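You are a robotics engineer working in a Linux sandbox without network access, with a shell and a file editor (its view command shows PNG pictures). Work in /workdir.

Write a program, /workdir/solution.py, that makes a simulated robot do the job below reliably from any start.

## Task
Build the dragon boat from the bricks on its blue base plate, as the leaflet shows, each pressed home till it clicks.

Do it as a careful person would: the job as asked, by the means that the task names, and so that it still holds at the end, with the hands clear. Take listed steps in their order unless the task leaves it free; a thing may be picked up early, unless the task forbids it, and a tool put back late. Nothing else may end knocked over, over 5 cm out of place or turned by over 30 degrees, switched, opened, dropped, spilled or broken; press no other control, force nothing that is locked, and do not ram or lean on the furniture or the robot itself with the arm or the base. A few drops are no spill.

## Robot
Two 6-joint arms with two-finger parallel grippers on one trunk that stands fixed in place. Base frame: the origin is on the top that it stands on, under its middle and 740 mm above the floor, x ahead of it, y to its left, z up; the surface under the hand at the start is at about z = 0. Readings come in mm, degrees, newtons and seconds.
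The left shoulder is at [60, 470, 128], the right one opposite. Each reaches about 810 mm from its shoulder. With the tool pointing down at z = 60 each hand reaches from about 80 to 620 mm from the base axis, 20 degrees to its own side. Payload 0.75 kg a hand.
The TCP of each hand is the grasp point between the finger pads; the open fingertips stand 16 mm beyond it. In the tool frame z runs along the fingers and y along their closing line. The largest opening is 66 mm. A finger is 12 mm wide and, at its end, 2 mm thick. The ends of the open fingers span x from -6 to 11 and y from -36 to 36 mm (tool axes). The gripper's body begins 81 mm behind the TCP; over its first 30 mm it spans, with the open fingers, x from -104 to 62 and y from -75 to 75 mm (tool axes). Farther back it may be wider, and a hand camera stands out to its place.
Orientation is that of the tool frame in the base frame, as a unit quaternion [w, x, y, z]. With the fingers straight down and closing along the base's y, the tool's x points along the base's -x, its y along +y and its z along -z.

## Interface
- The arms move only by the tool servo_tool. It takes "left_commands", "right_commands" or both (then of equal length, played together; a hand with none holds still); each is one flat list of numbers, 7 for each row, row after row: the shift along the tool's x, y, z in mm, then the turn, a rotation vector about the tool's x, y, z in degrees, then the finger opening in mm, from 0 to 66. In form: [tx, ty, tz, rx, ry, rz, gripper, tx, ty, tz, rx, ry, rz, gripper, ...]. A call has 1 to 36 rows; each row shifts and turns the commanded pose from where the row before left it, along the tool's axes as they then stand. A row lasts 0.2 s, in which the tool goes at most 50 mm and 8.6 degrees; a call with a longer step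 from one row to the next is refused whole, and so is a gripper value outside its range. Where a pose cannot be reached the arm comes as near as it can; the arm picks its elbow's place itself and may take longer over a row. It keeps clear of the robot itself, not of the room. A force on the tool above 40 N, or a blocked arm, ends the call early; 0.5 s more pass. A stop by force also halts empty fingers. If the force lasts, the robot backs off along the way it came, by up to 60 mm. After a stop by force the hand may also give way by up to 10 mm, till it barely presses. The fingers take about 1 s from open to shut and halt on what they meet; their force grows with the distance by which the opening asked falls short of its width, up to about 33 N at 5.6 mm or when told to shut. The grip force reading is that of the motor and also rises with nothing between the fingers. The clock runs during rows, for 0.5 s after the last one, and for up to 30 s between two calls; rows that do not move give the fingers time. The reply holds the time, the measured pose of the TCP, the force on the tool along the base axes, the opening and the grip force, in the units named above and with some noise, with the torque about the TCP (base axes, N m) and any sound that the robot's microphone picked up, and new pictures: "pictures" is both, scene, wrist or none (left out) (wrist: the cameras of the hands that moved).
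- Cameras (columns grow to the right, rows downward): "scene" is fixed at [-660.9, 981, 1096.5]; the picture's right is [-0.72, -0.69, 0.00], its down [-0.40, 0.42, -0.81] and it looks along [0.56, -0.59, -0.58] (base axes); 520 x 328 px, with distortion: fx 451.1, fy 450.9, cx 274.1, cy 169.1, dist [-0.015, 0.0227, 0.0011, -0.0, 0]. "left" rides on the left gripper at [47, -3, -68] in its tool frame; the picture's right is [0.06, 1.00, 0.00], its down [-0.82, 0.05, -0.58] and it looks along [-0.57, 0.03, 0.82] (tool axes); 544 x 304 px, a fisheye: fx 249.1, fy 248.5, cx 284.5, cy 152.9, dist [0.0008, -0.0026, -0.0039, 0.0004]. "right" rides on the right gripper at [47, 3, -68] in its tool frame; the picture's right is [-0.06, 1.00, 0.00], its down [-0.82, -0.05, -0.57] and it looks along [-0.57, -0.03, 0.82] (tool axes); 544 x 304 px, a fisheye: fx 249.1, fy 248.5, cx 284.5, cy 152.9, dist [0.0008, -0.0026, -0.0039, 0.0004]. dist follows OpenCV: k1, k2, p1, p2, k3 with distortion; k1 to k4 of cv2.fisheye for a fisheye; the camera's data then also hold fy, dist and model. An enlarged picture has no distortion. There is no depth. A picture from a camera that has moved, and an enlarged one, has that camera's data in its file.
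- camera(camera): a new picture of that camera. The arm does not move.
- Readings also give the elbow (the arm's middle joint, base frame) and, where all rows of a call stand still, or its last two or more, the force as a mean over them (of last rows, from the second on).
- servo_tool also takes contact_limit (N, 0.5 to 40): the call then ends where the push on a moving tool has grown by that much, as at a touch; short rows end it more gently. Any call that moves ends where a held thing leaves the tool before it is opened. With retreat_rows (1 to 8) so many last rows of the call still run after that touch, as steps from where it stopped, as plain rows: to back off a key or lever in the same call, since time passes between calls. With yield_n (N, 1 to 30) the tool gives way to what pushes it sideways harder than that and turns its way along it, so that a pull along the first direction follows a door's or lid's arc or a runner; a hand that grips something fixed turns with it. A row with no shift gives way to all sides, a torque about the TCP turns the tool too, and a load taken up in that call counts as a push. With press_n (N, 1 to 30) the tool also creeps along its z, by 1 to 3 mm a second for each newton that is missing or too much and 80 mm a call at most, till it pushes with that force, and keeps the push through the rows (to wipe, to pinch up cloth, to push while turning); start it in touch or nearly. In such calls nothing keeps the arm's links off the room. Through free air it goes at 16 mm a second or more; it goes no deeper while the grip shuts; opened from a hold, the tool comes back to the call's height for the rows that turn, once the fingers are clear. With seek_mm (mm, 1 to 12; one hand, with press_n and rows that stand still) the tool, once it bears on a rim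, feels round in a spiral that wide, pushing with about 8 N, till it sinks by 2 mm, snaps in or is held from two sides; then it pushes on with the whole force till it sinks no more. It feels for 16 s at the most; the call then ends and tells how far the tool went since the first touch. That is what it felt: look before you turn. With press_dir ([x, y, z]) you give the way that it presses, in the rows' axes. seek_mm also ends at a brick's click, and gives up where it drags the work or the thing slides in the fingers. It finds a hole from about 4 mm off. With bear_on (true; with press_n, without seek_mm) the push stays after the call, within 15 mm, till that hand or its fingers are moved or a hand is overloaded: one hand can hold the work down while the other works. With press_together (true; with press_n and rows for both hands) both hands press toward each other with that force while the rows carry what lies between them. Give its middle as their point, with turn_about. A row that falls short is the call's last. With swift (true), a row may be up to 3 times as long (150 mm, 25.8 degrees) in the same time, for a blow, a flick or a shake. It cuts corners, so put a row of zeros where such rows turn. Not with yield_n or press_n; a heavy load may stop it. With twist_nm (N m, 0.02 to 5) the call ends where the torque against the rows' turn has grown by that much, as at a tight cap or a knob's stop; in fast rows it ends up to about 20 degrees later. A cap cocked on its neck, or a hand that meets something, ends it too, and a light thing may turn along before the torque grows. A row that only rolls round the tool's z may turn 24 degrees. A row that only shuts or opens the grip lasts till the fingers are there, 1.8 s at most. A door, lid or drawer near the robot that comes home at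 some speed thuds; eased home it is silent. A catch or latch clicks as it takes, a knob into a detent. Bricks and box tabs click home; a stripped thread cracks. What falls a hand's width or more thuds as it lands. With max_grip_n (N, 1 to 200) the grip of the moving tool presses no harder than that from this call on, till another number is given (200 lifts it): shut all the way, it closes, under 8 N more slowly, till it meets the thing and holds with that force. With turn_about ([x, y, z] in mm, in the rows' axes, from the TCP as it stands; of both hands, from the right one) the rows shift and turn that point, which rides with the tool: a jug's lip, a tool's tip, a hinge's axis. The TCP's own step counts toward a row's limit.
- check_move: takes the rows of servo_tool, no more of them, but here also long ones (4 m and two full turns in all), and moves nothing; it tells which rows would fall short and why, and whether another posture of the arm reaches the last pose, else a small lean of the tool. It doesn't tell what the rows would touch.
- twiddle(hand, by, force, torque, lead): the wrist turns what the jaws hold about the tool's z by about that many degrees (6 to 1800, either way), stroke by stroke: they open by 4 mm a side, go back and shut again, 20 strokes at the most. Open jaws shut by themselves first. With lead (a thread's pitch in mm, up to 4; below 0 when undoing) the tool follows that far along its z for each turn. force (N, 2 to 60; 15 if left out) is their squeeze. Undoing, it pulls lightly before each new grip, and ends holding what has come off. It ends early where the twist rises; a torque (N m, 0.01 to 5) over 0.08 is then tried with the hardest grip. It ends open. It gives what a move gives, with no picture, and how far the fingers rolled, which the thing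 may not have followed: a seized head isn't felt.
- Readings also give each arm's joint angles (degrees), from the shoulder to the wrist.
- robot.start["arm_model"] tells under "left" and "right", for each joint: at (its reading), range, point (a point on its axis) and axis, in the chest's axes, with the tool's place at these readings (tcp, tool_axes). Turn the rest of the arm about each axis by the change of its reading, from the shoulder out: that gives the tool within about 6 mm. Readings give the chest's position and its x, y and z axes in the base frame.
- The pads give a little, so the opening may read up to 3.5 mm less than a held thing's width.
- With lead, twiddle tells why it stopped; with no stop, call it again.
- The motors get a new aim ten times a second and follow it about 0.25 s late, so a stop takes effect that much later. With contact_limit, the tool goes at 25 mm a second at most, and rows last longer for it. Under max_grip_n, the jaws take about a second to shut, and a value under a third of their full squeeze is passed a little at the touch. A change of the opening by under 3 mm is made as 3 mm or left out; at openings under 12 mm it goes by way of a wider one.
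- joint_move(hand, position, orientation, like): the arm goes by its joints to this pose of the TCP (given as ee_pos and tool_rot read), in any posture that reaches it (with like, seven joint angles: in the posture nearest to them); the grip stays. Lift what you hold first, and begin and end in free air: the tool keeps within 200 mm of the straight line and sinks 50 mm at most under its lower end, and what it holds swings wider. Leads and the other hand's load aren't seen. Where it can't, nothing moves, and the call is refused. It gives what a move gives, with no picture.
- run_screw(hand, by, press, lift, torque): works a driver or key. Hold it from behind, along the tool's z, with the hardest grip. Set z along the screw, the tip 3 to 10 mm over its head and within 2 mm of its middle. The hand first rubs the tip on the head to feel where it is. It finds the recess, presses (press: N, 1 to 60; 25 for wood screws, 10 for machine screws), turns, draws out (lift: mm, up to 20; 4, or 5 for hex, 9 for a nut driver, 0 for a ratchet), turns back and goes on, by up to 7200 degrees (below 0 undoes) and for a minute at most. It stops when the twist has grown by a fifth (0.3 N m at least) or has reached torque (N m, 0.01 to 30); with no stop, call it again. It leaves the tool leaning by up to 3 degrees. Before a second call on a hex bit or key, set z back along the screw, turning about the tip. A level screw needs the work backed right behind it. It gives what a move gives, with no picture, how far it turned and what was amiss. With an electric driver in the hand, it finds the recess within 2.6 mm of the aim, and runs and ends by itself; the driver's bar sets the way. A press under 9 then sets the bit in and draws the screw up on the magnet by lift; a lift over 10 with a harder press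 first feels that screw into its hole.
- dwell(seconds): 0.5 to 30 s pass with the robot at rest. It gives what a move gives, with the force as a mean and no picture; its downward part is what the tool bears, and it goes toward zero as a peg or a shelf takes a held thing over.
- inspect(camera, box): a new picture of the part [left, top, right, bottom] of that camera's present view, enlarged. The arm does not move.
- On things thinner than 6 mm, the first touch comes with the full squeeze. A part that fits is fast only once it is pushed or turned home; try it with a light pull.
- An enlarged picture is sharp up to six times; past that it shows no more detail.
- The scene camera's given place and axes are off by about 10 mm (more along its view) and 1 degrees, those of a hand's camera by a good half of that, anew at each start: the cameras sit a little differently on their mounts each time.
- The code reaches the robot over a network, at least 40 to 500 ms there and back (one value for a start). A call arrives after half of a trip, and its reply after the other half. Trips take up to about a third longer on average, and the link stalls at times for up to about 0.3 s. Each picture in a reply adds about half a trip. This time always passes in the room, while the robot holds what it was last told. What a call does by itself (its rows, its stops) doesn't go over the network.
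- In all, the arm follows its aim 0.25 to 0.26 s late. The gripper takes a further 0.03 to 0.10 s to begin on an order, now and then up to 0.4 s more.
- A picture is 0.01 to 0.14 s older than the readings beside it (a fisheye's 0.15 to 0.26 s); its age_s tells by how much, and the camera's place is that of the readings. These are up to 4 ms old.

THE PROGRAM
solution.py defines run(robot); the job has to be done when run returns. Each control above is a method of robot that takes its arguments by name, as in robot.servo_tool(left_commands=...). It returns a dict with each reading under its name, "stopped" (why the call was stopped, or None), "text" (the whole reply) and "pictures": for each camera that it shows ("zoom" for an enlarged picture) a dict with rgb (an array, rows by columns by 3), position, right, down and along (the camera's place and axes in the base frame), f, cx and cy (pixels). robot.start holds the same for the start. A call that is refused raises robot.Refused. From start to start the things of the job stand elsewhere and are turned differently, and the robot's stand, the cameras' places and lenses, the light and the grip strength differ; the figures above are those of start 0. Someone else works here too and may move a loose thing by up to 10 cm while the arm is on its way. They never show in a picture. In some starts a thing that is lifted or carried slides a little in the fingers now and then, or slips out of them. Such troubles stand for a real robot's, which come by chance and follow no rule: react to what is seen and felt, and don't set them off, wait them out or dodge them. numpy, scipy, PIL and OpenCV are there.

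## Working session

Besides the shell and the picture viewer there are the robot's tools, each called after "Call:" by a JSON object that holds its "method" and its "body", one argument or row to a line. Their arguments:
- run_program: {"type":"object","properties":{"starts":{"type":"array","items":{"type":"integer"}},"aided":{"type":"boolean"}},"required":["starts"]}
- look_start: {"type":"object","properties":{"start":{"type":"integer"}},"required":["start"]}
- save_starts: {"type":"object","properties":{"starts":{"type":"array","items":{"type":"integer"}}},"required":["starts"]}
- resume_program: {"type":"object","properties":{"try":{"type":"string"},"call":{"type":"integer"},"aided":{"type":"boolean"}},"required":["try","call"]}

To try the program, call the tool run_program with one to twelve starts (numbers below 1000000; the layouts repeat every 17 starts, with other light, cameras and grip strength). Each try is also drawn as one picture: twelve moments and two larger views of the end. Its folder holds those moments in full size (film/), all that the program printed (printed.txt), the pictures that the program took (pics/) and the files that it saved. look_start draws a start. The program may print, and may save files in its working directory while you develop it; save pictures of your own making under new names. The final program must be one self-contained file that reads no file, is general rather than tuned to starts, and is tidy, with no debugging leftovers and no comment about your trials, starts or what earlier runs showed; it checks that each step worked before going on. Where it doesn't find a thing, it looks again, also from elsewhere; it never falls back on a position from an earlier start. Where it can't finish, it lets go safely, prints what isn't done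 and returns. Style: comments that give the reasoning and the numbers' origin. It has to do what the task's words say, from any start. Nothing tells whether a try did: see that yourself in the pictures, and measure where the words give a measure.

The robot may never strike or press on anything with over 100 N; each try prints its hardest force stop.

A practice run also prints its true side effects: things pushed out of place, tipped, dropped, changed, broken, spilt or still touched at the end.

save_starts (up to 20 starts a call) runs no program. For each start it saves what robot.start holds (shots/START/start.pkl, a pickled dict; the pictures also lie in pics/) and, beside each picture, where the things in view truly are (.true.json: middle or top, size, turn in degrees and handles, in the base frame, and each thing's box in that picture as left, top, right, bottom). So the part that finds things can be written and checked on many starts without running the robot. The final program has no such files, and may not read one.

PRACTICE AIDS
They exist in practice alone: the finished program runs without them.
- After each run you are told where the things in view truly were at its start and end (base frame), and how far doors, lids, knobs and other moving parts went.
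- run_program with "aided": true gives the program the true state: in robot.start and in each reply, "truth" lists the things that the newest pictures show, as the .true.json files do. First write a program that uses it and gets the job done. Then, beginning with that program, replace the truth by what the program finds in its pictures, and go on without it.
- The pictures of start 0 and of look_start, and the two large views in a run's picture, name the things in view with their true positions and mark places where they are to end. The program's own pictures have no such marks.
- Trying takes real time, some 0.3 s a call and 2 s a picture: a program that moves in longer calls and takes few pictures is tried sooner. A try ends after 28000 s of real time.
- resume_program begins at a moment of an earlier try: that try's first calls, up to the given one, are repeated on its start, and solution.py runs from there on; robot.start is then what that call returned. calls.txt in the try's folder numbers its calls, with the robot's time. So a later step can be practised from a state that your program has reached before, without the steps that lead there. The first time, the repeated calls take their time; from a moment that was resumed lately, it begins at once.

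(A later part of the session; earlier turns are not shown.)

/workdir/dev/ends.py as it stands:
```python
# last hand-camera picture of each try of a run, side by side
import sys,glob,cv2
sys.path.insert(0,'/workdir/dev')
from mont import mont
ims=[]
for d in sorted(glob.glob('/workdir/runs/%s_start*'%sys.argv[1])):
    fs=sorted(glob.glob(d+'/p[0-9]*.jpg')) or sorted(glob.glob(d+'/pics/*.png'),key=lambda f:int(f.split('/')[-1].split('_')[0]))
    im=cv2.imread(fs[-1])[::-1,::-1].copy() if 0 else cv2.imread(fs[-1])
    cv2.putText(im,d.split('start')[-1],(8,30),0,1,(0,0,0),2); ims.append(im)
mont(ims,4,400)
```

```bash
cd /workdir; awk '$1>=594 && $1<=602' runs/032_start60005/log.txt | cut -c1-150; sed -n '604,624p' runs/032_start60005/calls.txt | awk '{printf "%s:%s%s ",$1,$2,substr($4,1,1)}'; echo; cat dev/lib.py; ls runs/032_start60005/p06[012]*; cat runs/0[23]*/log.txt | grep -o "heard: [a-z, ]*" | sort | uniq -c; python dev/mont.py 4 380 $(ls runs/032_start60005/p06[012]*.jpg | sed -n '2,5p')
```

```text
 594     held [-0.6  0.   0.5  0.  -0.1] q 0.75 g 30.0
 594 press right beige round brick
 596     rel [ 1.   1.2 29.2  1.   0.  -0.1] hand [-0.5 -0.   0.6  0.   0. ] q 0.88 0.85 plate [207.    2.8   9.1 -91.8]
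 598     rel [ 0.6  0.5  7.7  0.6 -0.2  0.2] hand [-0.6 -0.   0.6 -0.  -0. ] q 0.87 0.83 plate [207.2   2.4   9.2 -91.9]
 600    bear 6.0 [2.9 1.1 4.2 0. ] [0.8 2.6 5.6]
 600    touch F [0.8, 2.6, 5.6]
 601     rel [3.1 0.9 4.2 0.1 0.1 0.1] hand [-0.6  0.   0.5  0.1  0. ] q 0.88 0.85 plate [207.5   2.6   9.4 -91.9]
 601    bear 6.0 [3.1 0.9 4.2 0.1] [0.8 2.6 5.6]
 602    rub * [-4.1 -1.1] -> [0.8 1.  4.2 0.1] lead [ 0.3 -0.4  0. ] F [0.4 0.1 8.9]
604:1320.9s 605:1322.4s 606:1324.4s 607:1327.2s 608:1329.4s 609:1329.6i 610:1337.7s 611:1340.1s 612:1340.3i 613:1343.0s 614:1345.1s 615:1347.2s 616:1347.5i 617:1350.2s 618:1352.3s 619:1354.5s 620:1354.7i 621:1357.0s 622:1359.5s 623:1359.8i 624:1363.3s 
import glob,pickle,sys,time,json
exec(''.join(open(f).read() for f in sorted(glob.glob('/workdir/dev/src/[1-8]*.py'))))
sys.path.insert(0,'/workdir/dev')
from mont import mont
np.set_printoptions(precision=2,suppress=True,linewidth=200)
def draw(pic,items,scale=1,crop=None,gamma=0.8):
    im=np.clip((pic.rgb[...,::-1]/255.)**gamma*255,0,255).astype(np.uint8)
    im=cv2.resize(im,None,fx=scale,fy=scale,interpolation=cv2.INTER_CUBIC); allp=[]
    for it in items:
        sh,T=it[:2]; idx=visible_edges(pic,sh,T); uv=(pic.project(apply(T,sh.points[idx]))+0.5)*scale-0.5; allp.append(uv)
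        for u in uv: cv2.circle(im,tuple((u*16).astype(int)),10,(255,0,255) if getattr(sh,'colour','')not in('red','blue') else (0,255,255),-1,cv2.LINE_AA,4)
    if crop:
        uv=np.vstack(allp); a=np.maximum(uv.min(0)-crop,0).astype(int); b=(uv.max(0)+crop).astype(int); im=im[a[1]:b[1],a[0]:b[0]]
    return im
KN={k.name:k for k in KINDS+(BASE,)}
def load(run,n):
    """Picture n of a run, with its record and a Scene as it then was."""
    if run not in METAS: METAS[run]=pickle.load(open('/workdir/runs/%s/meta.pkl'%run,'rb'))
    n=min((k for k in METAS[run] if k>=n),default=max(METAS[run])); m=METAS[run][n]; e=m['eye']
    p=Picture(dict(rgb=cv2.imread('/workdir/runs/%s/p%04d.jpg'%(run,n))[...,::-1].copy(),f=m['f'],cx=m['c'][0],cy=m['c'][1],right=e[:3,0],down=e[:3,1],along=e[:3,2],position=e[:3,3]))
    for side in (1,-1): p.cover(apply(inverse(m['mount']),np.vstack([finger_corners(m['opening'],side,b) for b in (0,60)])))
    sc=Scene(); sc.plate=m['plate']; sc.mat=m['mat']; sc.loose=[Part(KN[k],T) for k,T in m['loose']]
    for _ in range(m["built"]): q=Part(sc.todo[0][0],np.eye(4)); sc.loose.append(q); sc.add_built(q)
    return p,m,sc
METAS={}
def show(run,n,scale=1):
    p,m,sc=load(run,n); E=inverse(p.eye)
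    items=[(q.kind,E@q.T) for q in sc.loose]+([(sc.boat,E@sc.plate)] if sc.plate is not None else [])
    if m['load'] and m['load'][0] in KN: items.append((KN[m['load'][0]],inverse(m['mount'])@m['load'][1]))
    im=draw(p,items,scale); cv2.putText(im,'%s %d'%(run,n),(5,20),0,0.6,(0,0,255),2); return im
runs/032_start60005/p0601.jpg
runs/032_start60005/p0609.jpg
runs/032_start60005/p0612.jpg
runs/032_start60005/p0616.jpg
runs/032_start60005/p0620.jpg
runs/032_start60005/p0623.jpg
runs/032_start60005/p0627.jpg
runs/032_start60005/p0629.jpg
   1190 heard: click
      3 heard: click, click
      2 heard: click, pop
     18 heard: pop
      2 heard: pop, click
      1 heard: pop, click, click
      2 heard: thud
```

View /workdir/tmp/a.png

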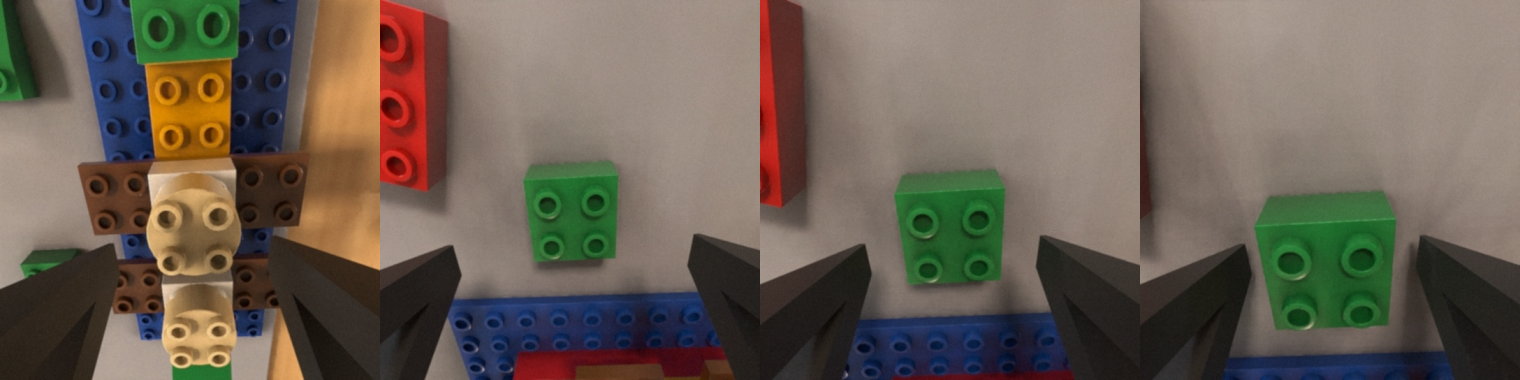

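```bash
cd /workdir && ls dev dev/src && diff -rq dev/src dev/src_032; wc -l dev/src/* && python dev/ends.py 032
```

```text
dev:
base.py
debug.py
dims.py
ed.py
ends.py
exp
final_031.py
kin.py
lg.sh
lib.py
mk.sh
mont.py
pics.py
show.py
src
src_020
src_024
src_027
src_028
src_029
src_030
src_031
src_032
sum.py
traj.py
v0.py

dev/src:
10_geom.py
20_shapes.py
30_vision.py
35_recognise.py
36_toppled.py
40_arm.py
50_calibrate.py
60_scene.py
70_plan.py
80_builder.py
90_run.py
    88 dev/src/10_geom.py
   189 dev/src/20_shapes.py
   128 dev/src/30_vision.py
   136 dev/src/35_recognise.py
   111 dev/src/36_toppled.py
   290 dev/src/40_arm.py
    50 dev/src/50_calibrate.py
   229 dev/src/60_scene.py
   248 dev/src/70_plan.py
   546 dev/src/80_builder.py
    12 dev/src/90_run.py
  2027 total
```

View /workdir/tmp/a.png

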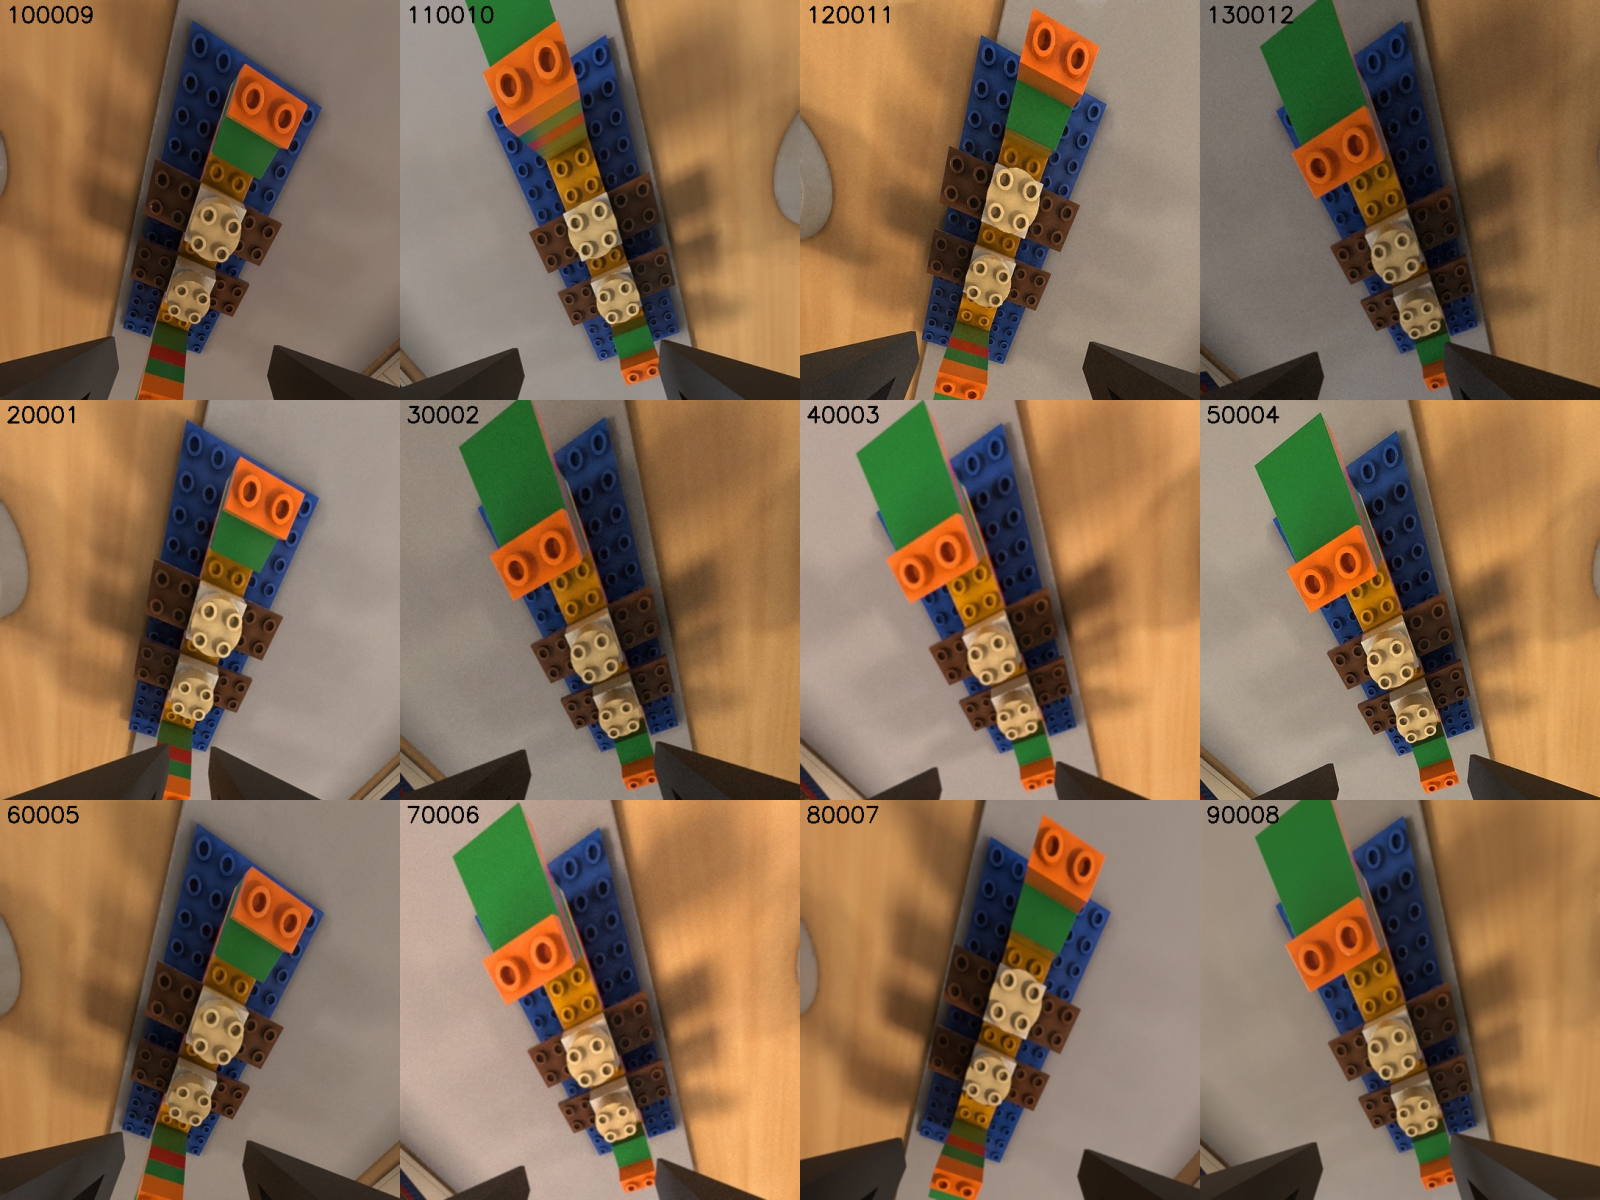

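```bash
cd /workdir && sed -n 1,290p dev/src/80_builder.py
```

```text
# ---------------------------------------------------------------- building
# Looks that cover the mat and its surroundings; each takes in about 300 mm.
SURVEY = [np.array([x, side * y, MAT]) for side in (1, -1)
          for x, y in ((190, 70), (190, 210), (230, 350), (400, 350), (400, 210), (400, 70))]
# (distance, yaw, tilt) of the looks at the plate that tell the arms' errors: they work every joint.
CALIBRATION_VIEWS = ((270, 0, (0, 0)), (230, 60, (0, 0)), (230, -60, (0, 0)), (230, 0, (18, 0)), (230, 0, (-18, 0)),
                     (240, 20, (0, -20)), (230, -20, (0, 15)), (240, 120, (0, -10)), (240, -120, (0, -10)))
# Resting on the studs, a brick is STUD_H above its place. Within about 0.5 mm of it, their rounded tops let it
# drop by 0.9 mm: below this height it has caught.
CAUGHT = 3.6
# Where it is slid to, in two rounds (mm along and across the boat): its place as seen, then all round that.
FEELING = (((0, 0), (-0.9, 0)), ((0, 0.8), (0.9, 0), (0, -0.8), (-0.9, 0)))


class Unfinished(Exception):
    """The job cannot be carried on."""


def offset(T, slot):
    """How far a pose on the plate is from a slot: along the boat, across it and up."""
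    return T[:3, 3] - slot[:3, 3]


def has_caught(T, slot):
    off = offset(T, slot)
    return off[2] < CAUGHT and norm(off[:2]) < 0.8


class Builder:
    def __init__(self, robot):
        self.scene, self.link = Scene(), Link(robot)
        self.arms = [Arm(self.link, 'left'), Arm(self.link, 'right')]
        self.fast = 0       # the link's count of clicks when the last brick had been built in
        self.well_calibrated = False

    # ------------------------------------------------------------ getting about

    def go(self, arm, goal, with_boat=False):
        """Moves to a pose, as low as leaves 12 mm between the hand, its load and all that is known."""
        scene, points = self.scene, hand_points(max(arm.grip, arm.opening))
        if arm.load:
            points = np.vstack([points, apply(arm.load.T, arm.load.kind.outline[::3])])
        if with_boat:
            points = np.vstack([points, apply(inverse(arm.tool) @ scene.plate, BASE.outline[::3])])
        routes = []
        for swerve, height in itertools.product((False, True), np.arange(min(arm.tool[2, 3], goal[2, 3]), 330, 8)):
            route = [shift(z=max(0, height - T[2, 3])) @ T for T in (arm.tool, goal)]
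            if swerve:      # to where the hand has room to turn, between the mast and the leaflet
                route[1:1] = [shift(x=np.clip(T[0, 3], 210, 330) - T[0, 3]) @ T for T in route]
            poses = route[:1] + [T for leg in zip(route, route[1:]) for T in arm.line(*leg, 80)]
            room = scene.room(poses, points, scene.boat if with_boat else None).min()
            routes.append((round(min(room, 12)) - 5 * sum(not arm.reaches(T, 0) for T in poses), route))
            if routes[-1][0] == 12:
                break
        for T in max(routes, key=lambda entry: entry[0])[1] + [goal]:
            if off_by(arm.tool, T) > 3:
                arm.move(T, 60 if with_boat else 150)

    def park(self, arm):
        """Takes a hand to its own side, high over the bricks and out of the other's way."""
        home = flat(260, 340 * arm.sign, 220, 0) @ DOWN
        if off_by(arm.tool, home) > 40:
            self.go(arm, home)

    def travel(self, arm, goal):
        """Only one arm is over the work at a time."""
        self.park(next(other for other in self.arms if other is not arm))
        self.go(arm, goal)

    def nearest(self, point):
        return min(self.arms, key=lambda arm: (not arm.load, norm(point - arm.shoulder)))

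    # ------------------------------------------------------------ looking

    def look_at(self, arm, target, distance=260, yaw=0, tilt=(0, 0)):
        """A wide picture of the target, or None if the arm has no safe pose for it."""
        for T in arm.viewpoints(target, distance, yaw, tilt):
            if arm.reaches(T) and T[2, 3] > 90 and self.scene.room([T], hand_points(66))[0] > 20:
                self.travel(arm, T)
                return arm.look(WIDE)
        return None

    def find_boat(self):
        """Looks for the plate where it last was, then all over the mat, following any blue that shows."""
        scene = self.scene
        for target in ([] if scene.plate is None else [scene.plate[:3, 3]]) + SURVEY:
            for _ in range(2):
                picture = self.look_at(self.nearest(target), target, 290)
                if picture is None:
                    break
                if scene.note_boat(picture):
                    return picture
                blue = np.argwhere(has_colour(picture.rgb, 'blue') & (picture.free > 0))[:, ::-1]
                if len(blue) < 2000:
                    break
                target = np.median(picture.on_level(blue, MAT), 0)
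                if scene.plate is not None:
                    scene.plate = pose(scene.plate[:3, :3], target)
        raise Unfinished('the base plate is not to be found')

    def calibrate(self):
        """Works out each camera's mount from its fingers, and the joints' errors from looks at the plate."""
        for arm in self.arms:
            self.park(arm)
            for distance in (230, 180, 280, 200):
                self.look_at(arm, SURVEY[1] * [1.5, arm.sign, 1], distance)
                if find_fingers(arm):
                    break
            else:
                raise Unfinished(f'the {arm.side} camera does not show its fingers')
        self.find_boat()
        sightings, worst = [], 0
        for arm, view in itertools.product(self.arms, CALIBRATION_VIEWS):
            picture = self.look_at(arm, self.scene.plate[:3, 3], *view)
            if picture and self.scene.note_boat(picture):
                sightings.append((arm, arm.joints, inverse(picture.eye) @ self.scene.plate))
                self.scene.plate, worst = solve_arms(self.arms, [sightings])
            elif picture:
                self.find_boat()
        self.well_calibrated = all(sum(seer is arm for seer, _, _ in sightings) >= 6 for arm in self.arms)
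        if worst > 3:
            # The plate was moved between two of the looks, or one of them misled: find out which.
            groupings = ([[sightings[:n], sightings[n:]] for n in range(1, len(sightings))]
                         + [[sightings[:n] + sightings[n + 1:]] for n in range(len(sightings))])
            solve_arms(self.arms, min(groupings, key=lambda series: solve_arms(self.arms, series)[1]))
            self.find_boat()

    def survey(self):
        """Finds the mat and the loose bricks."""
        pictures = []
        for target in SURVEY[::-1]:
            picture = self.look_at(self.nearest(target), target)
            if picture:
                self.scene.note_bricks(picture)
                pictures.append(picture)
        self.scene.mat = find_mat(pictures)
        for picture in pictures:
            self.note_strays(picture)

    def note_strays(self, picture):
        """Takes a second, slanting look at whatever in a picture may be a missing brick that does not stand
        upright. It looks at the studs or at the hollow, whichever is higher, for seen edge-on the two are easily
        confused; where they are equally high, it looks away from the shoulder."""
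        scene = self.scene
        for kind in scene.missing():
            for stray, quality in scene.find_strays(picture, kind):
                arm, axis = self.nearest(stray.middle), stray.T[:3, 2]
                outward = arm.outward(stray.middle)
                axis = axis * np.sign(axis @ turn(z=outward)[:3, :3] @ [0.2, 0, -1])
                yaw = wrap(np.degrees(np.arctan2(axis[1], axis[0])) - outward)
                second = (self.look_at(arm, stray.middle, 200, yaw, (0, -25))
                          or self.look_at(arm, stray.middle, 200, yaw / 2))
                found = second and scene.find_again(second, stray)
                if found or quality > 0.85:
                    scene.add_loose(found or stray)
                if kind not in scene.missing():
                    break

    def search(self):
        """Looks for missing bricks: first round where one was lost, then everywhere."""
        scene, targets = self.scene, SURVEY
        if scene.lost is not None:
            lost, scene.lost = np.r_[scene.lost[:2], MAT], None
            targets = [lost] + sorted([lost + 70 * np.array(way) for way in SIDEWAYS] + SURVEY,
                                      key=lambda target: (self.nearest(target) is not self.nearest(lost),
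                                                          norm(target - lost)))
        # Light glares on a brick from one side only, so a second round looks from another.
        for yaw, target in itertools.product((0, 50), targets):
            picture = self.look_at(self.nearest(target), target, 290 if scene.over_plate(target, 40) else 260, yaw)
            if picture:
                if scene.over_plate(target, 60) and scene.note_boat(picture):
                    scene.note_bricks(picture, scene.todo[0][1][2, 3])
                scene.note_bricks(picture)
                self.note_strays(picture)
            if not scene.missing():
                return

    def watch_boat(self, arm):
        """A close picture that shows the boat where it was."""
        before, picture = self.scene.plate, arm.look(CLOSE)
        if not self.scene.note_boat(picture) or off_by(self.scene.plate, before) > 12:
            raise Mishap('the boat is not where it was seen')
        return picture

    def watch(self, arm):
        """The load's pose on the plate. One picture shows both, so the arm's errors drop out."""
        self.watch_boat(arm)
        if arm.load.doubts:
            raise Mishap(f'the {arm.load.kind.name} does not show in the fingers')
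        return inverse(self.scene.plate) @ arm.held

    # ------------------------------------------------------------ handling

    def take(self, parts, berth):
        """Closes in on the handiest of the parts, looking again at each stage, and grips and lifts it."""
        scene = self.scene
        neighbours = [other for other in scene.loose if any(norm(other.middle - part.middle) < NEAR for part in parts)]
        hold = choose_hold(scene, self.arms, parts, berth) or choose_hold(scene, self.arms, neighbours, berth)
        if hold is None:
            scene.lose(parts[0])
            raise Mishap(f'the {parts[0].kind.name} cannot be reached where it was seen')
        arm, part, T, grip, kind = hold.arm, hold.part, hold.T, hold.grip, hold.part.kind
        width = width_in(kind, grip)
        arm.grip = 66
        self.travel(arm, T @ grip @ shift(z=-45))
        picture = arm.look(CLOSE)
        found = scene.find_again(picture, part)
        if found:
            if found.kind is not kind or off_by(like(found.T, kind, T), T) > 20:
                scene.loose.remove(part)
                scene.add_loose(found)
                raise Mishap(f'the {kind.name} looks otherwise from close by')
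            T = like(found.T, kind, T)
        arm.grip = opening_for(scene, T @ grip, width, part)[0]
        for height in (45, 24, 0):
            # The tighter the opening, the truer the aim has to be.
            within = min(1.5, (arm.grip - width) / 2 - 0.5)
            for _ in range(4):
                if height < 45:
                    arm.move(T @ grip @ shift(z=-height), 60, within=0.7 * within)
                    picture = arm.look(CLOSE)
                T, quality = fit_in_place(picture, kind, T, (3,) * 6)
                if quality < 0.55:
                    scene.lose(part)
                    raise Mishap(f'the {kind.name} is not where it was seen')
                part.T, miss = T, off_by(arm.tool, T @ grip @ shift(z=-height))
                if height == 45 or miss < within:
                    break
            else:
                if miss > 4:
                    raise Mishap(f'the fingers do not get down to the {kind.name}')
        # Closing centres the part and squares it to the pads; the rest of its offset stays.
        rest = six(inverse(arm.tool) @ T @ grip) * [1, 0, 1, 0, 1, kind.form == 'round']
        opening = arm.grip
        arm.set_grip(0)
        if abs(arm.opening + PADS - width) > 3.5:
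            arm.set_grip(opening)
            raise Mishap(f'the fingers did not close properly on the {kind.name}')
        scene.loose.remove(part)
        arm.load = Part(kind, nudge(rest) @ inverse(grip))
        arm.move(shift(z=ABOVE) @ arm.tool, 80)
        arm.look(CLOSE)

    def let_go(self, arm, play, T):
        """Opens by that much more than the load is wide and draws clear. The load is expected to stay at T."""
        part, arm.load = Part(arm.load.kind, T), None
        self.scene.loose.append(part)
        arm.set_grip(min(arm.opening + PADS + play, 66))
        arm.move(arm.tool @ shift(z=-ABOVE), 60)
        return part

    def put_down(self, arm, berth):
        """Sets the load on a free spot of the mat, after a look to see that it is still free."""
        scene, kind = self.scene, arm.load.kind
        spot = choose_spot(scene, self.arms, arm, berth)
        if spot is None:
            raise Unfinished(f'there is no room to put down the {kind.name}')
        release, settled = spot
        self.travel(arm, shift(z=ABOVE) @ release @ inverse(arm.load.T))
        scene.note_bricks(arm.look(CLOSE))
        if scene.room([settled], kind.outline)[0] < 2:
            raise Mishap(f'something lies where the {kind.name} was to be put down')
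        arm.move(shift(z=-1.5) @ release @ inverse(arm.load.T), 50)
        self.let_go(arm, 8, settled)
        scene.note_bricks(arm.look(CLOSE))

    def carry_boat(self, berth):
        """Lifts the plate, with whatever is built on it, and lays it at the berth."""
        scene = self.scene
        choice = choose_boat_grip(scene, self.arms, berth)
        if choice is None:
            raise Unfinished('the base plate lies where it can neither be built on nor be moved')
        arm, grip, opening = choice
        arm.grip = opening
        self.travel(arm, scene.plate @ grip @ shift(z=-45))
        self.watch_boat(arm)
        for height in (10, 10, 0, 0):
            arm.move(scene.plate @ grip @ shift(z=-height), 60, within=0.8)
            self.watch_boat(arm)
        arm.set_grip(0)
        try:
            if arm.opening < opening - 15:
                raise Mishap('the fingers did not close properly on the boat')
            held = inverse(arm.tool) @ scene.plate
            arm.move(shift(z=12) @ arm.tool, 40)
            scene.plate = arm.tool @ held
            self.go(arm, shift(z=12) @ berth @ inverse(held), with_boat=True)
            arm.move(berth @ inverse(held), 40)
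```

```bash
cd /workdir && sed -n 290,560p dev/src/80_builder.py; cat dev/src/90_run.py
```

```text
            arm.move(berth @ inverse(held), 40)
            scene.plate = berth
        finally:
            arm.set_grip(opening + 1)
        arm.move(shift(z=45) @ arm.tool, 60)
        self.find_boat()
        if not scene.built:
            scene.plate = like(scene.plate, BASE, turn(z=-90))
            if not self.well_calibrated:
                # It lay too far from one arm for most of the looks. Now both can take them: begin afresh.
                scene.mat, scene.loose = None, []

    # ------------------------------------------------------------ pressing home

    def line_up(self, arm, place):
        """Brings the load to a pose on the plate by eye. Returns whether it has caught on its studs instead,
        as it may if it slides down in the fingers; lifting it again would then lift the boat."""
        for _ in range(4):
            arm.move(self.scene.plate @ place @ inverse(arm.load.T), 60, within=1.3)
            T = self.watch(arm)
            if has_caught(T, self.scene.todo[0][1]):
                return True
            if not fit_to_press(arm.load.kind, inverse(arm.load.T)):
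                raise Mishap(f'the {arm.load.kind.name} has slid in the fingers')
            if off_by(T, place) < 1.8:
                break
        if off_by(T, place) > 5:
            raise Mishap(f'the {arm.load.kind.name} does not line up with its place')
        return False

    def slide(self, arm, slot, spot, low, fast):
        """Slides the load on the studs to a spot near its place, going by the joints' readings.

        Returns whether it is time to push: it has dropped below the height `low`, or it sticks, or fewer
        than `fast` bricks still sit fast. Once a joint has popped, sliding on would only tip the tower.
        """
        plate, trail = self.scene.plate, []
        for number in range(6):
            T = inverse(plate) @ arm.held
            off = offset(T, slot)
            way, trail = spot - off[:2], trail[-3:] + [off]
            stuck = number > 2 and np.ptp(trail, axis=0)[:2].max() < 0.35
            if off[2] < low and norm(off[:2]) < 1.3 or stuck or self.link.fast < fast:
                return True
            if norm(way) < 0.3 or number == 5:
                return False
            # Friction holds it back by about a millimetre, and going a little too far does no harm.
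            way += (0.5 if number else 1.0) * unit(way)
            arm.rub(plate[:2, :2] @ way, wrap(heading(slot) - heading(T)), afresh=number == 0)

    def find_studs(self, arm, slot, start):
        """Sets the load on the studs at `start`, and slides it till it drops. Returns whether it seems to have."""
        fast = self.link.fast
        arm.touch_down(self.scene.plate @ shift(z=STUD_H) @ start @ inverse(arm.load.T))
        for number in range(len(FEELING) + 1):
            T = self.watch(arm)
            off = offset(T, slot)
            if has_caught(T, slot) or number == len(FEELING) or norm(off[:2]) > 5:
                return has_caught(T, slot)
            # If it is still high, it hardly touches. In free air a newton would take it about a millimetre lower.
            arm.bear(arm.thrust + 2 * number + np.clip(off[2] - STUD_H, 0, 3))
            low = min(offset(inverse(self.scene.plate) @ arm.held, slot)[2] - 0.4, CAUGHT)
            if any(self.slide(arm, slot, np.sign(off[0]) * np.array(spot), low, fast) for spot in FEELING[number]):
                return True

    def drive_home(self, arm, slot):
        """Pushes ever harder till the load clicks, and any joint under it that has popped.
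        Returns False if it still stands on top of the studs."""
        def height():
            return offset(inverse(self.scene.plate) @ arm.held, slot)[2]

        def has_sunk():
            # Studs that have not caught give by 0.4 mm at most. No mishap is raised here: lifting a brick
            # that is half way home would lift the boat.
            self.scene.note_boat(arm.look(CLOSE))
            return height() < max(start - 0.55, 2.0)

        start, due, force = height(), max(self.link.fast, len(self.scene.built)) + 1, 14
        while not arm.push(self.scene.plate @ slot @ inverse(arm.load.T), force) and self.link.fast < due:
            more = min(6, 38 - norm(arm.force), 44 - force)     # a reading of 40 N would stop the arm
            if more < 1.5 or force > 25 and not has_sunk():
                break
            force += more
        return self.link.fast >= due or has_sunk()

    def press_home(self, arm):
        """Puts the load, which is the brick due next, on the boat."""
        scene = self.scene
        kind, slot = scene.todo[0]
        # The brick lands a little toward the head, so that its drop can be felt against the height it had
        # there. That also keeps it from rubbing down a neighbour and shoving the light plate about. But the
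        # orange ones stand on their towers' rear edges, where a drag to the rear could lever a joint open.
        beside = scene.bricks.holds([apply(slot, kind.corners)[:, 0].min() - 2, 0, slot[2, 3] + kind.height / 2])
        start = shift(x=2.0 if beside else -1.5 if kind is ORANGE else 1.5) @ slot
        self.travel(arm, shift(z=ABOVE) @ scene.plate @ start @ inverse(arm.load.T))
        self.watch(arm)
        if beside:
            self.line_up(arm, shift(z=ABOVE - 3) @ start)
        for _ in range(4):
            caught = self.line_up(arm, shift(z=STUD_H + 3) @ start) or self.find_studs(arm, slot, start)
            home = caught and self.drive_home(arm, slot)
            arm.ease()
            if home:
                if kind is BROWN:
                    # Beside an oar the fingers stand between studs, and could prise the bricks there loose.
                    # So they open only a little, and the boat is lifted to drop clear of them as they do.
                    arm.move(shift(z=4) @ arm.tool, 20)
                return self.confirm(self.let_go(arm, 1.8 if kind is BROWN else 12, scene.plate @ slot))
        raise Mishap(f'the {kind.name} does not find its studs')

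    def hover(self, spot, height, opening):
        """Brings the handiest pair of fingertips over a pose on the plate. Returns the arm and its grip there."""
        plate = self.scene.plate
        arm, grip = min(((arm, spot @ grip_at((0, 0, 0), yaw)) for arm in self.arms for yaw in (0, 180)),
                        key=lambda way: (not can_work(way[0], plate @ way[1]), off_by(way[0].tool, plate @ way[1])))
        arm.grip = opening
        self.travel(arm, plate @ grip @ shift(z=-height))
        return arm, grip

    def tamp(self, kind, slot):
        """Presses a brick with a fingertip on each of a column's two studs: the first and the last column
        that is borne from below, is bare, and has no tall neighbour."""
        def filled(x, z):
            return self.scene.boat.holds(apply(slot, [x, 0, z]))

        columns = sorted(x for x in kind.studs[:, 0] if filled(x, -2) and not filled(x, kind.height + 2)
                         and not any(filled(x + step, kind.height + 12) for step in (-PITCH, PITCH)))
        for x in {*columns[:1], *columns[-1:]}:
            arm, grip = self.hover(slot @ shift(x, 0, kind.height + STUD_H), 20, opening=PITCH - 3)
            for height in (20, 7):
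                arm.move(self.scene.plate @ grip @ shift(z=-height), 60, within=1.0)
                self.watch_boat(arm)
            fast = self.link.fast
            for force in (10, 18, 26, 32):
                if arm.push(self.scene.plate @ grip, force) or self.link.fast > fast or norm(arm.force) > 32:
                    break
            arm.ease()
            arm.move(shift(z=20) @ arm.tool, 60)

    def mend(self):
        """Presses brick after brick, the latest first, till every joint that has popped has clicked again."""
        for kind, slot in self.scene.built[::-1]:
            if self.link.fast < len(self.scene.built):
                self.tamp(kind, slot)

    def confirm(self, part):
        """Checks that a brick that lies at its place is level with it and has clicked; if not, presses it again."""
        scene = self.scene
        kind, slot = scene.todo[0]
        for tamped in range(3):
            arm, _ = self.hover(slot @ shift(*grip_point(kind)), ABOVE, opening=44)
            seen = like(inverse(scene.plate) @ part.T, kind, slot)
            picture = self.watch_boat(arm)
            T, quality = max((scene.fit_on_boat(picture, kind, X) for X in (slot, seen)), key=lambda entry: entry[1])
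            if quality < 0.45:
                scene.lose(part)
                raise Mishap(f'the {kind.name} does not show at its place')
            part.T, off = scene.plate @ T, offset(T, slot)
            # The picture tells the height to a millimetre at worst; a brick that has only caught is 3 mm high.
            if norm(off[:2]) < 2 and (off[2] < 2 if self.link.fast > self.fast else off[2] < 1.2 and tamped):
                scene.add_built(part)
                if self.link.fast <= self.fast:
                    self.mend()
                self.fast = self.link.fast
                return None
            if off[2] > 2.5 and (tamped or norm(off[:2]) > 1):
                return self.take([part], scene.plate)
            if tamped < 2:
                self.tamp(kind, slot)
        raise Mishap(f'the {kind.name} does not go home')

    # ------------------------------------------------------------ the job

    def step(self):
        """Does the one thing that is due next, going by what is held and where things were last seen."""
        scene = self.scene
        kind, slot = scene.todo[0]
        berth = choose_berth(scene, self.arms)
        holder = next((arm for arm in self.arms if arm.load), None)
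        placed = [part for part in scene.of_kind(kind)
                  if off_by(like(part.T, kind, scene.plate @ slot), scene.plate @ slot) < 8]
        # Bricks that have fallen on the plate, or that lie where it has to go, are cleared first.
        clutter = ([part for part in scene.loose if scene.over_plate(part.middle)]
                   or berth is not scene.plate and in_the_way(scene, berth))
        if holder:
            if (berth is scene.plate and not clutter and holder.load.kind is kind and holder.load.doubts < 3
                    and can_press(holder, kind, inverse(holder.load.T), berth @ slot)):
                self.press_home(holder)
            else:
                self.put_down(holder, berth)
        elif scene.lost is not None or not scene.of_kind(kind):
            self.search()
            if not scene.of_kind(kind):
                raise Unfinished(f'no {kind.name} is to be found')
        elif placed:
            self.confirm(placed[0])
        elif clutter or berth is scene.plate:
            self.take(clutter or scene.of_kind(kind), berth)
        else:
            self.carry_boat(berth)

    def finish(self):
        """Sees to it that all joints have clicked, and takes a last look at the top of each tower."""
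        scene = self.scene
        self.mend()
        tops = [(kind, slot) for kind, slot in scene.built if not any(map(scene.bricks.holds, apply(slot, kind.studs)))]
        picture = self.find_boat()
        for kind, slot in tops:
            T, quality = scene.fit_on_boat(picture, kind, slot)
            if quality < 0.45 or off_by(T, slot) > 4:
                raise Unfinished(f'the {kind.name} no longer shows at its place')
        if self.link.fast < len(scene.built):
            raise Unfinished('all bricks are in their places, but not all were heard to click')

    def recover(self):
        """Draws clear after a mishap, and finds out what is still held and where the boat is."""
        for arm in self.arms:
            if arm.tool[2, 3] < 200:
                arm.back_off()
            if arm.load and arm.opening < 10:       # no brick is under 15 mm wide
                self.scene.lost, arm.load = arm.held[:3, 3], None
                arm.set_grip(66)
        self.find_boat()

    def build(self):
        """Takes step after step, and recovers after each mishap, till the boat is built or no headway is made."""
        scene, troubled, tries = self.scene, False, 0
        while True:
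            # Righting a toppled brick, or clearing a berth for the plate, takes a dozen steps.
            done, tries = len(scene.built), tries + 1
            if tries > 24:
                raise Unfinished('too many tries have come to nothing')
            try:
                if troubled:
                    self.recover()
                troubled = False
                if scene.mat is None:
                    self.calibrate()
                    self.survey()
                elif scene.todo:
                    self.step()
                else:
                    return self.finish()
            except MISHAPS as mishap:
                print(f'Trying again: {mishap}.')
                troubled = True
            tries *= len(scene.built) == done

    def withdraw(self):
        """Puts down what is held, and takes the hands clear."""
        for arm in self.arms:
            try:
                if arm.load:
                    self.put_down(arm, self.scene.plate)
                self.park(arm)
            except (*MISHAPS, Unfinished) as reason:
                print(f'The {arm.side} hand stays where it is: {reason}.')


def run(robot):
    builder = Builder(robot)
    try:
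        builder.build()
        print('The dragon boat is built.')
    except Unfinished as reason:
        print(f'Not finished: {reason}.')
        if builder.scene.todo:
            print('Still to be put on:', ', '.join(kind.name for kind, _ in builder.scene.todo) + '.')
    builder.withdraw()
```

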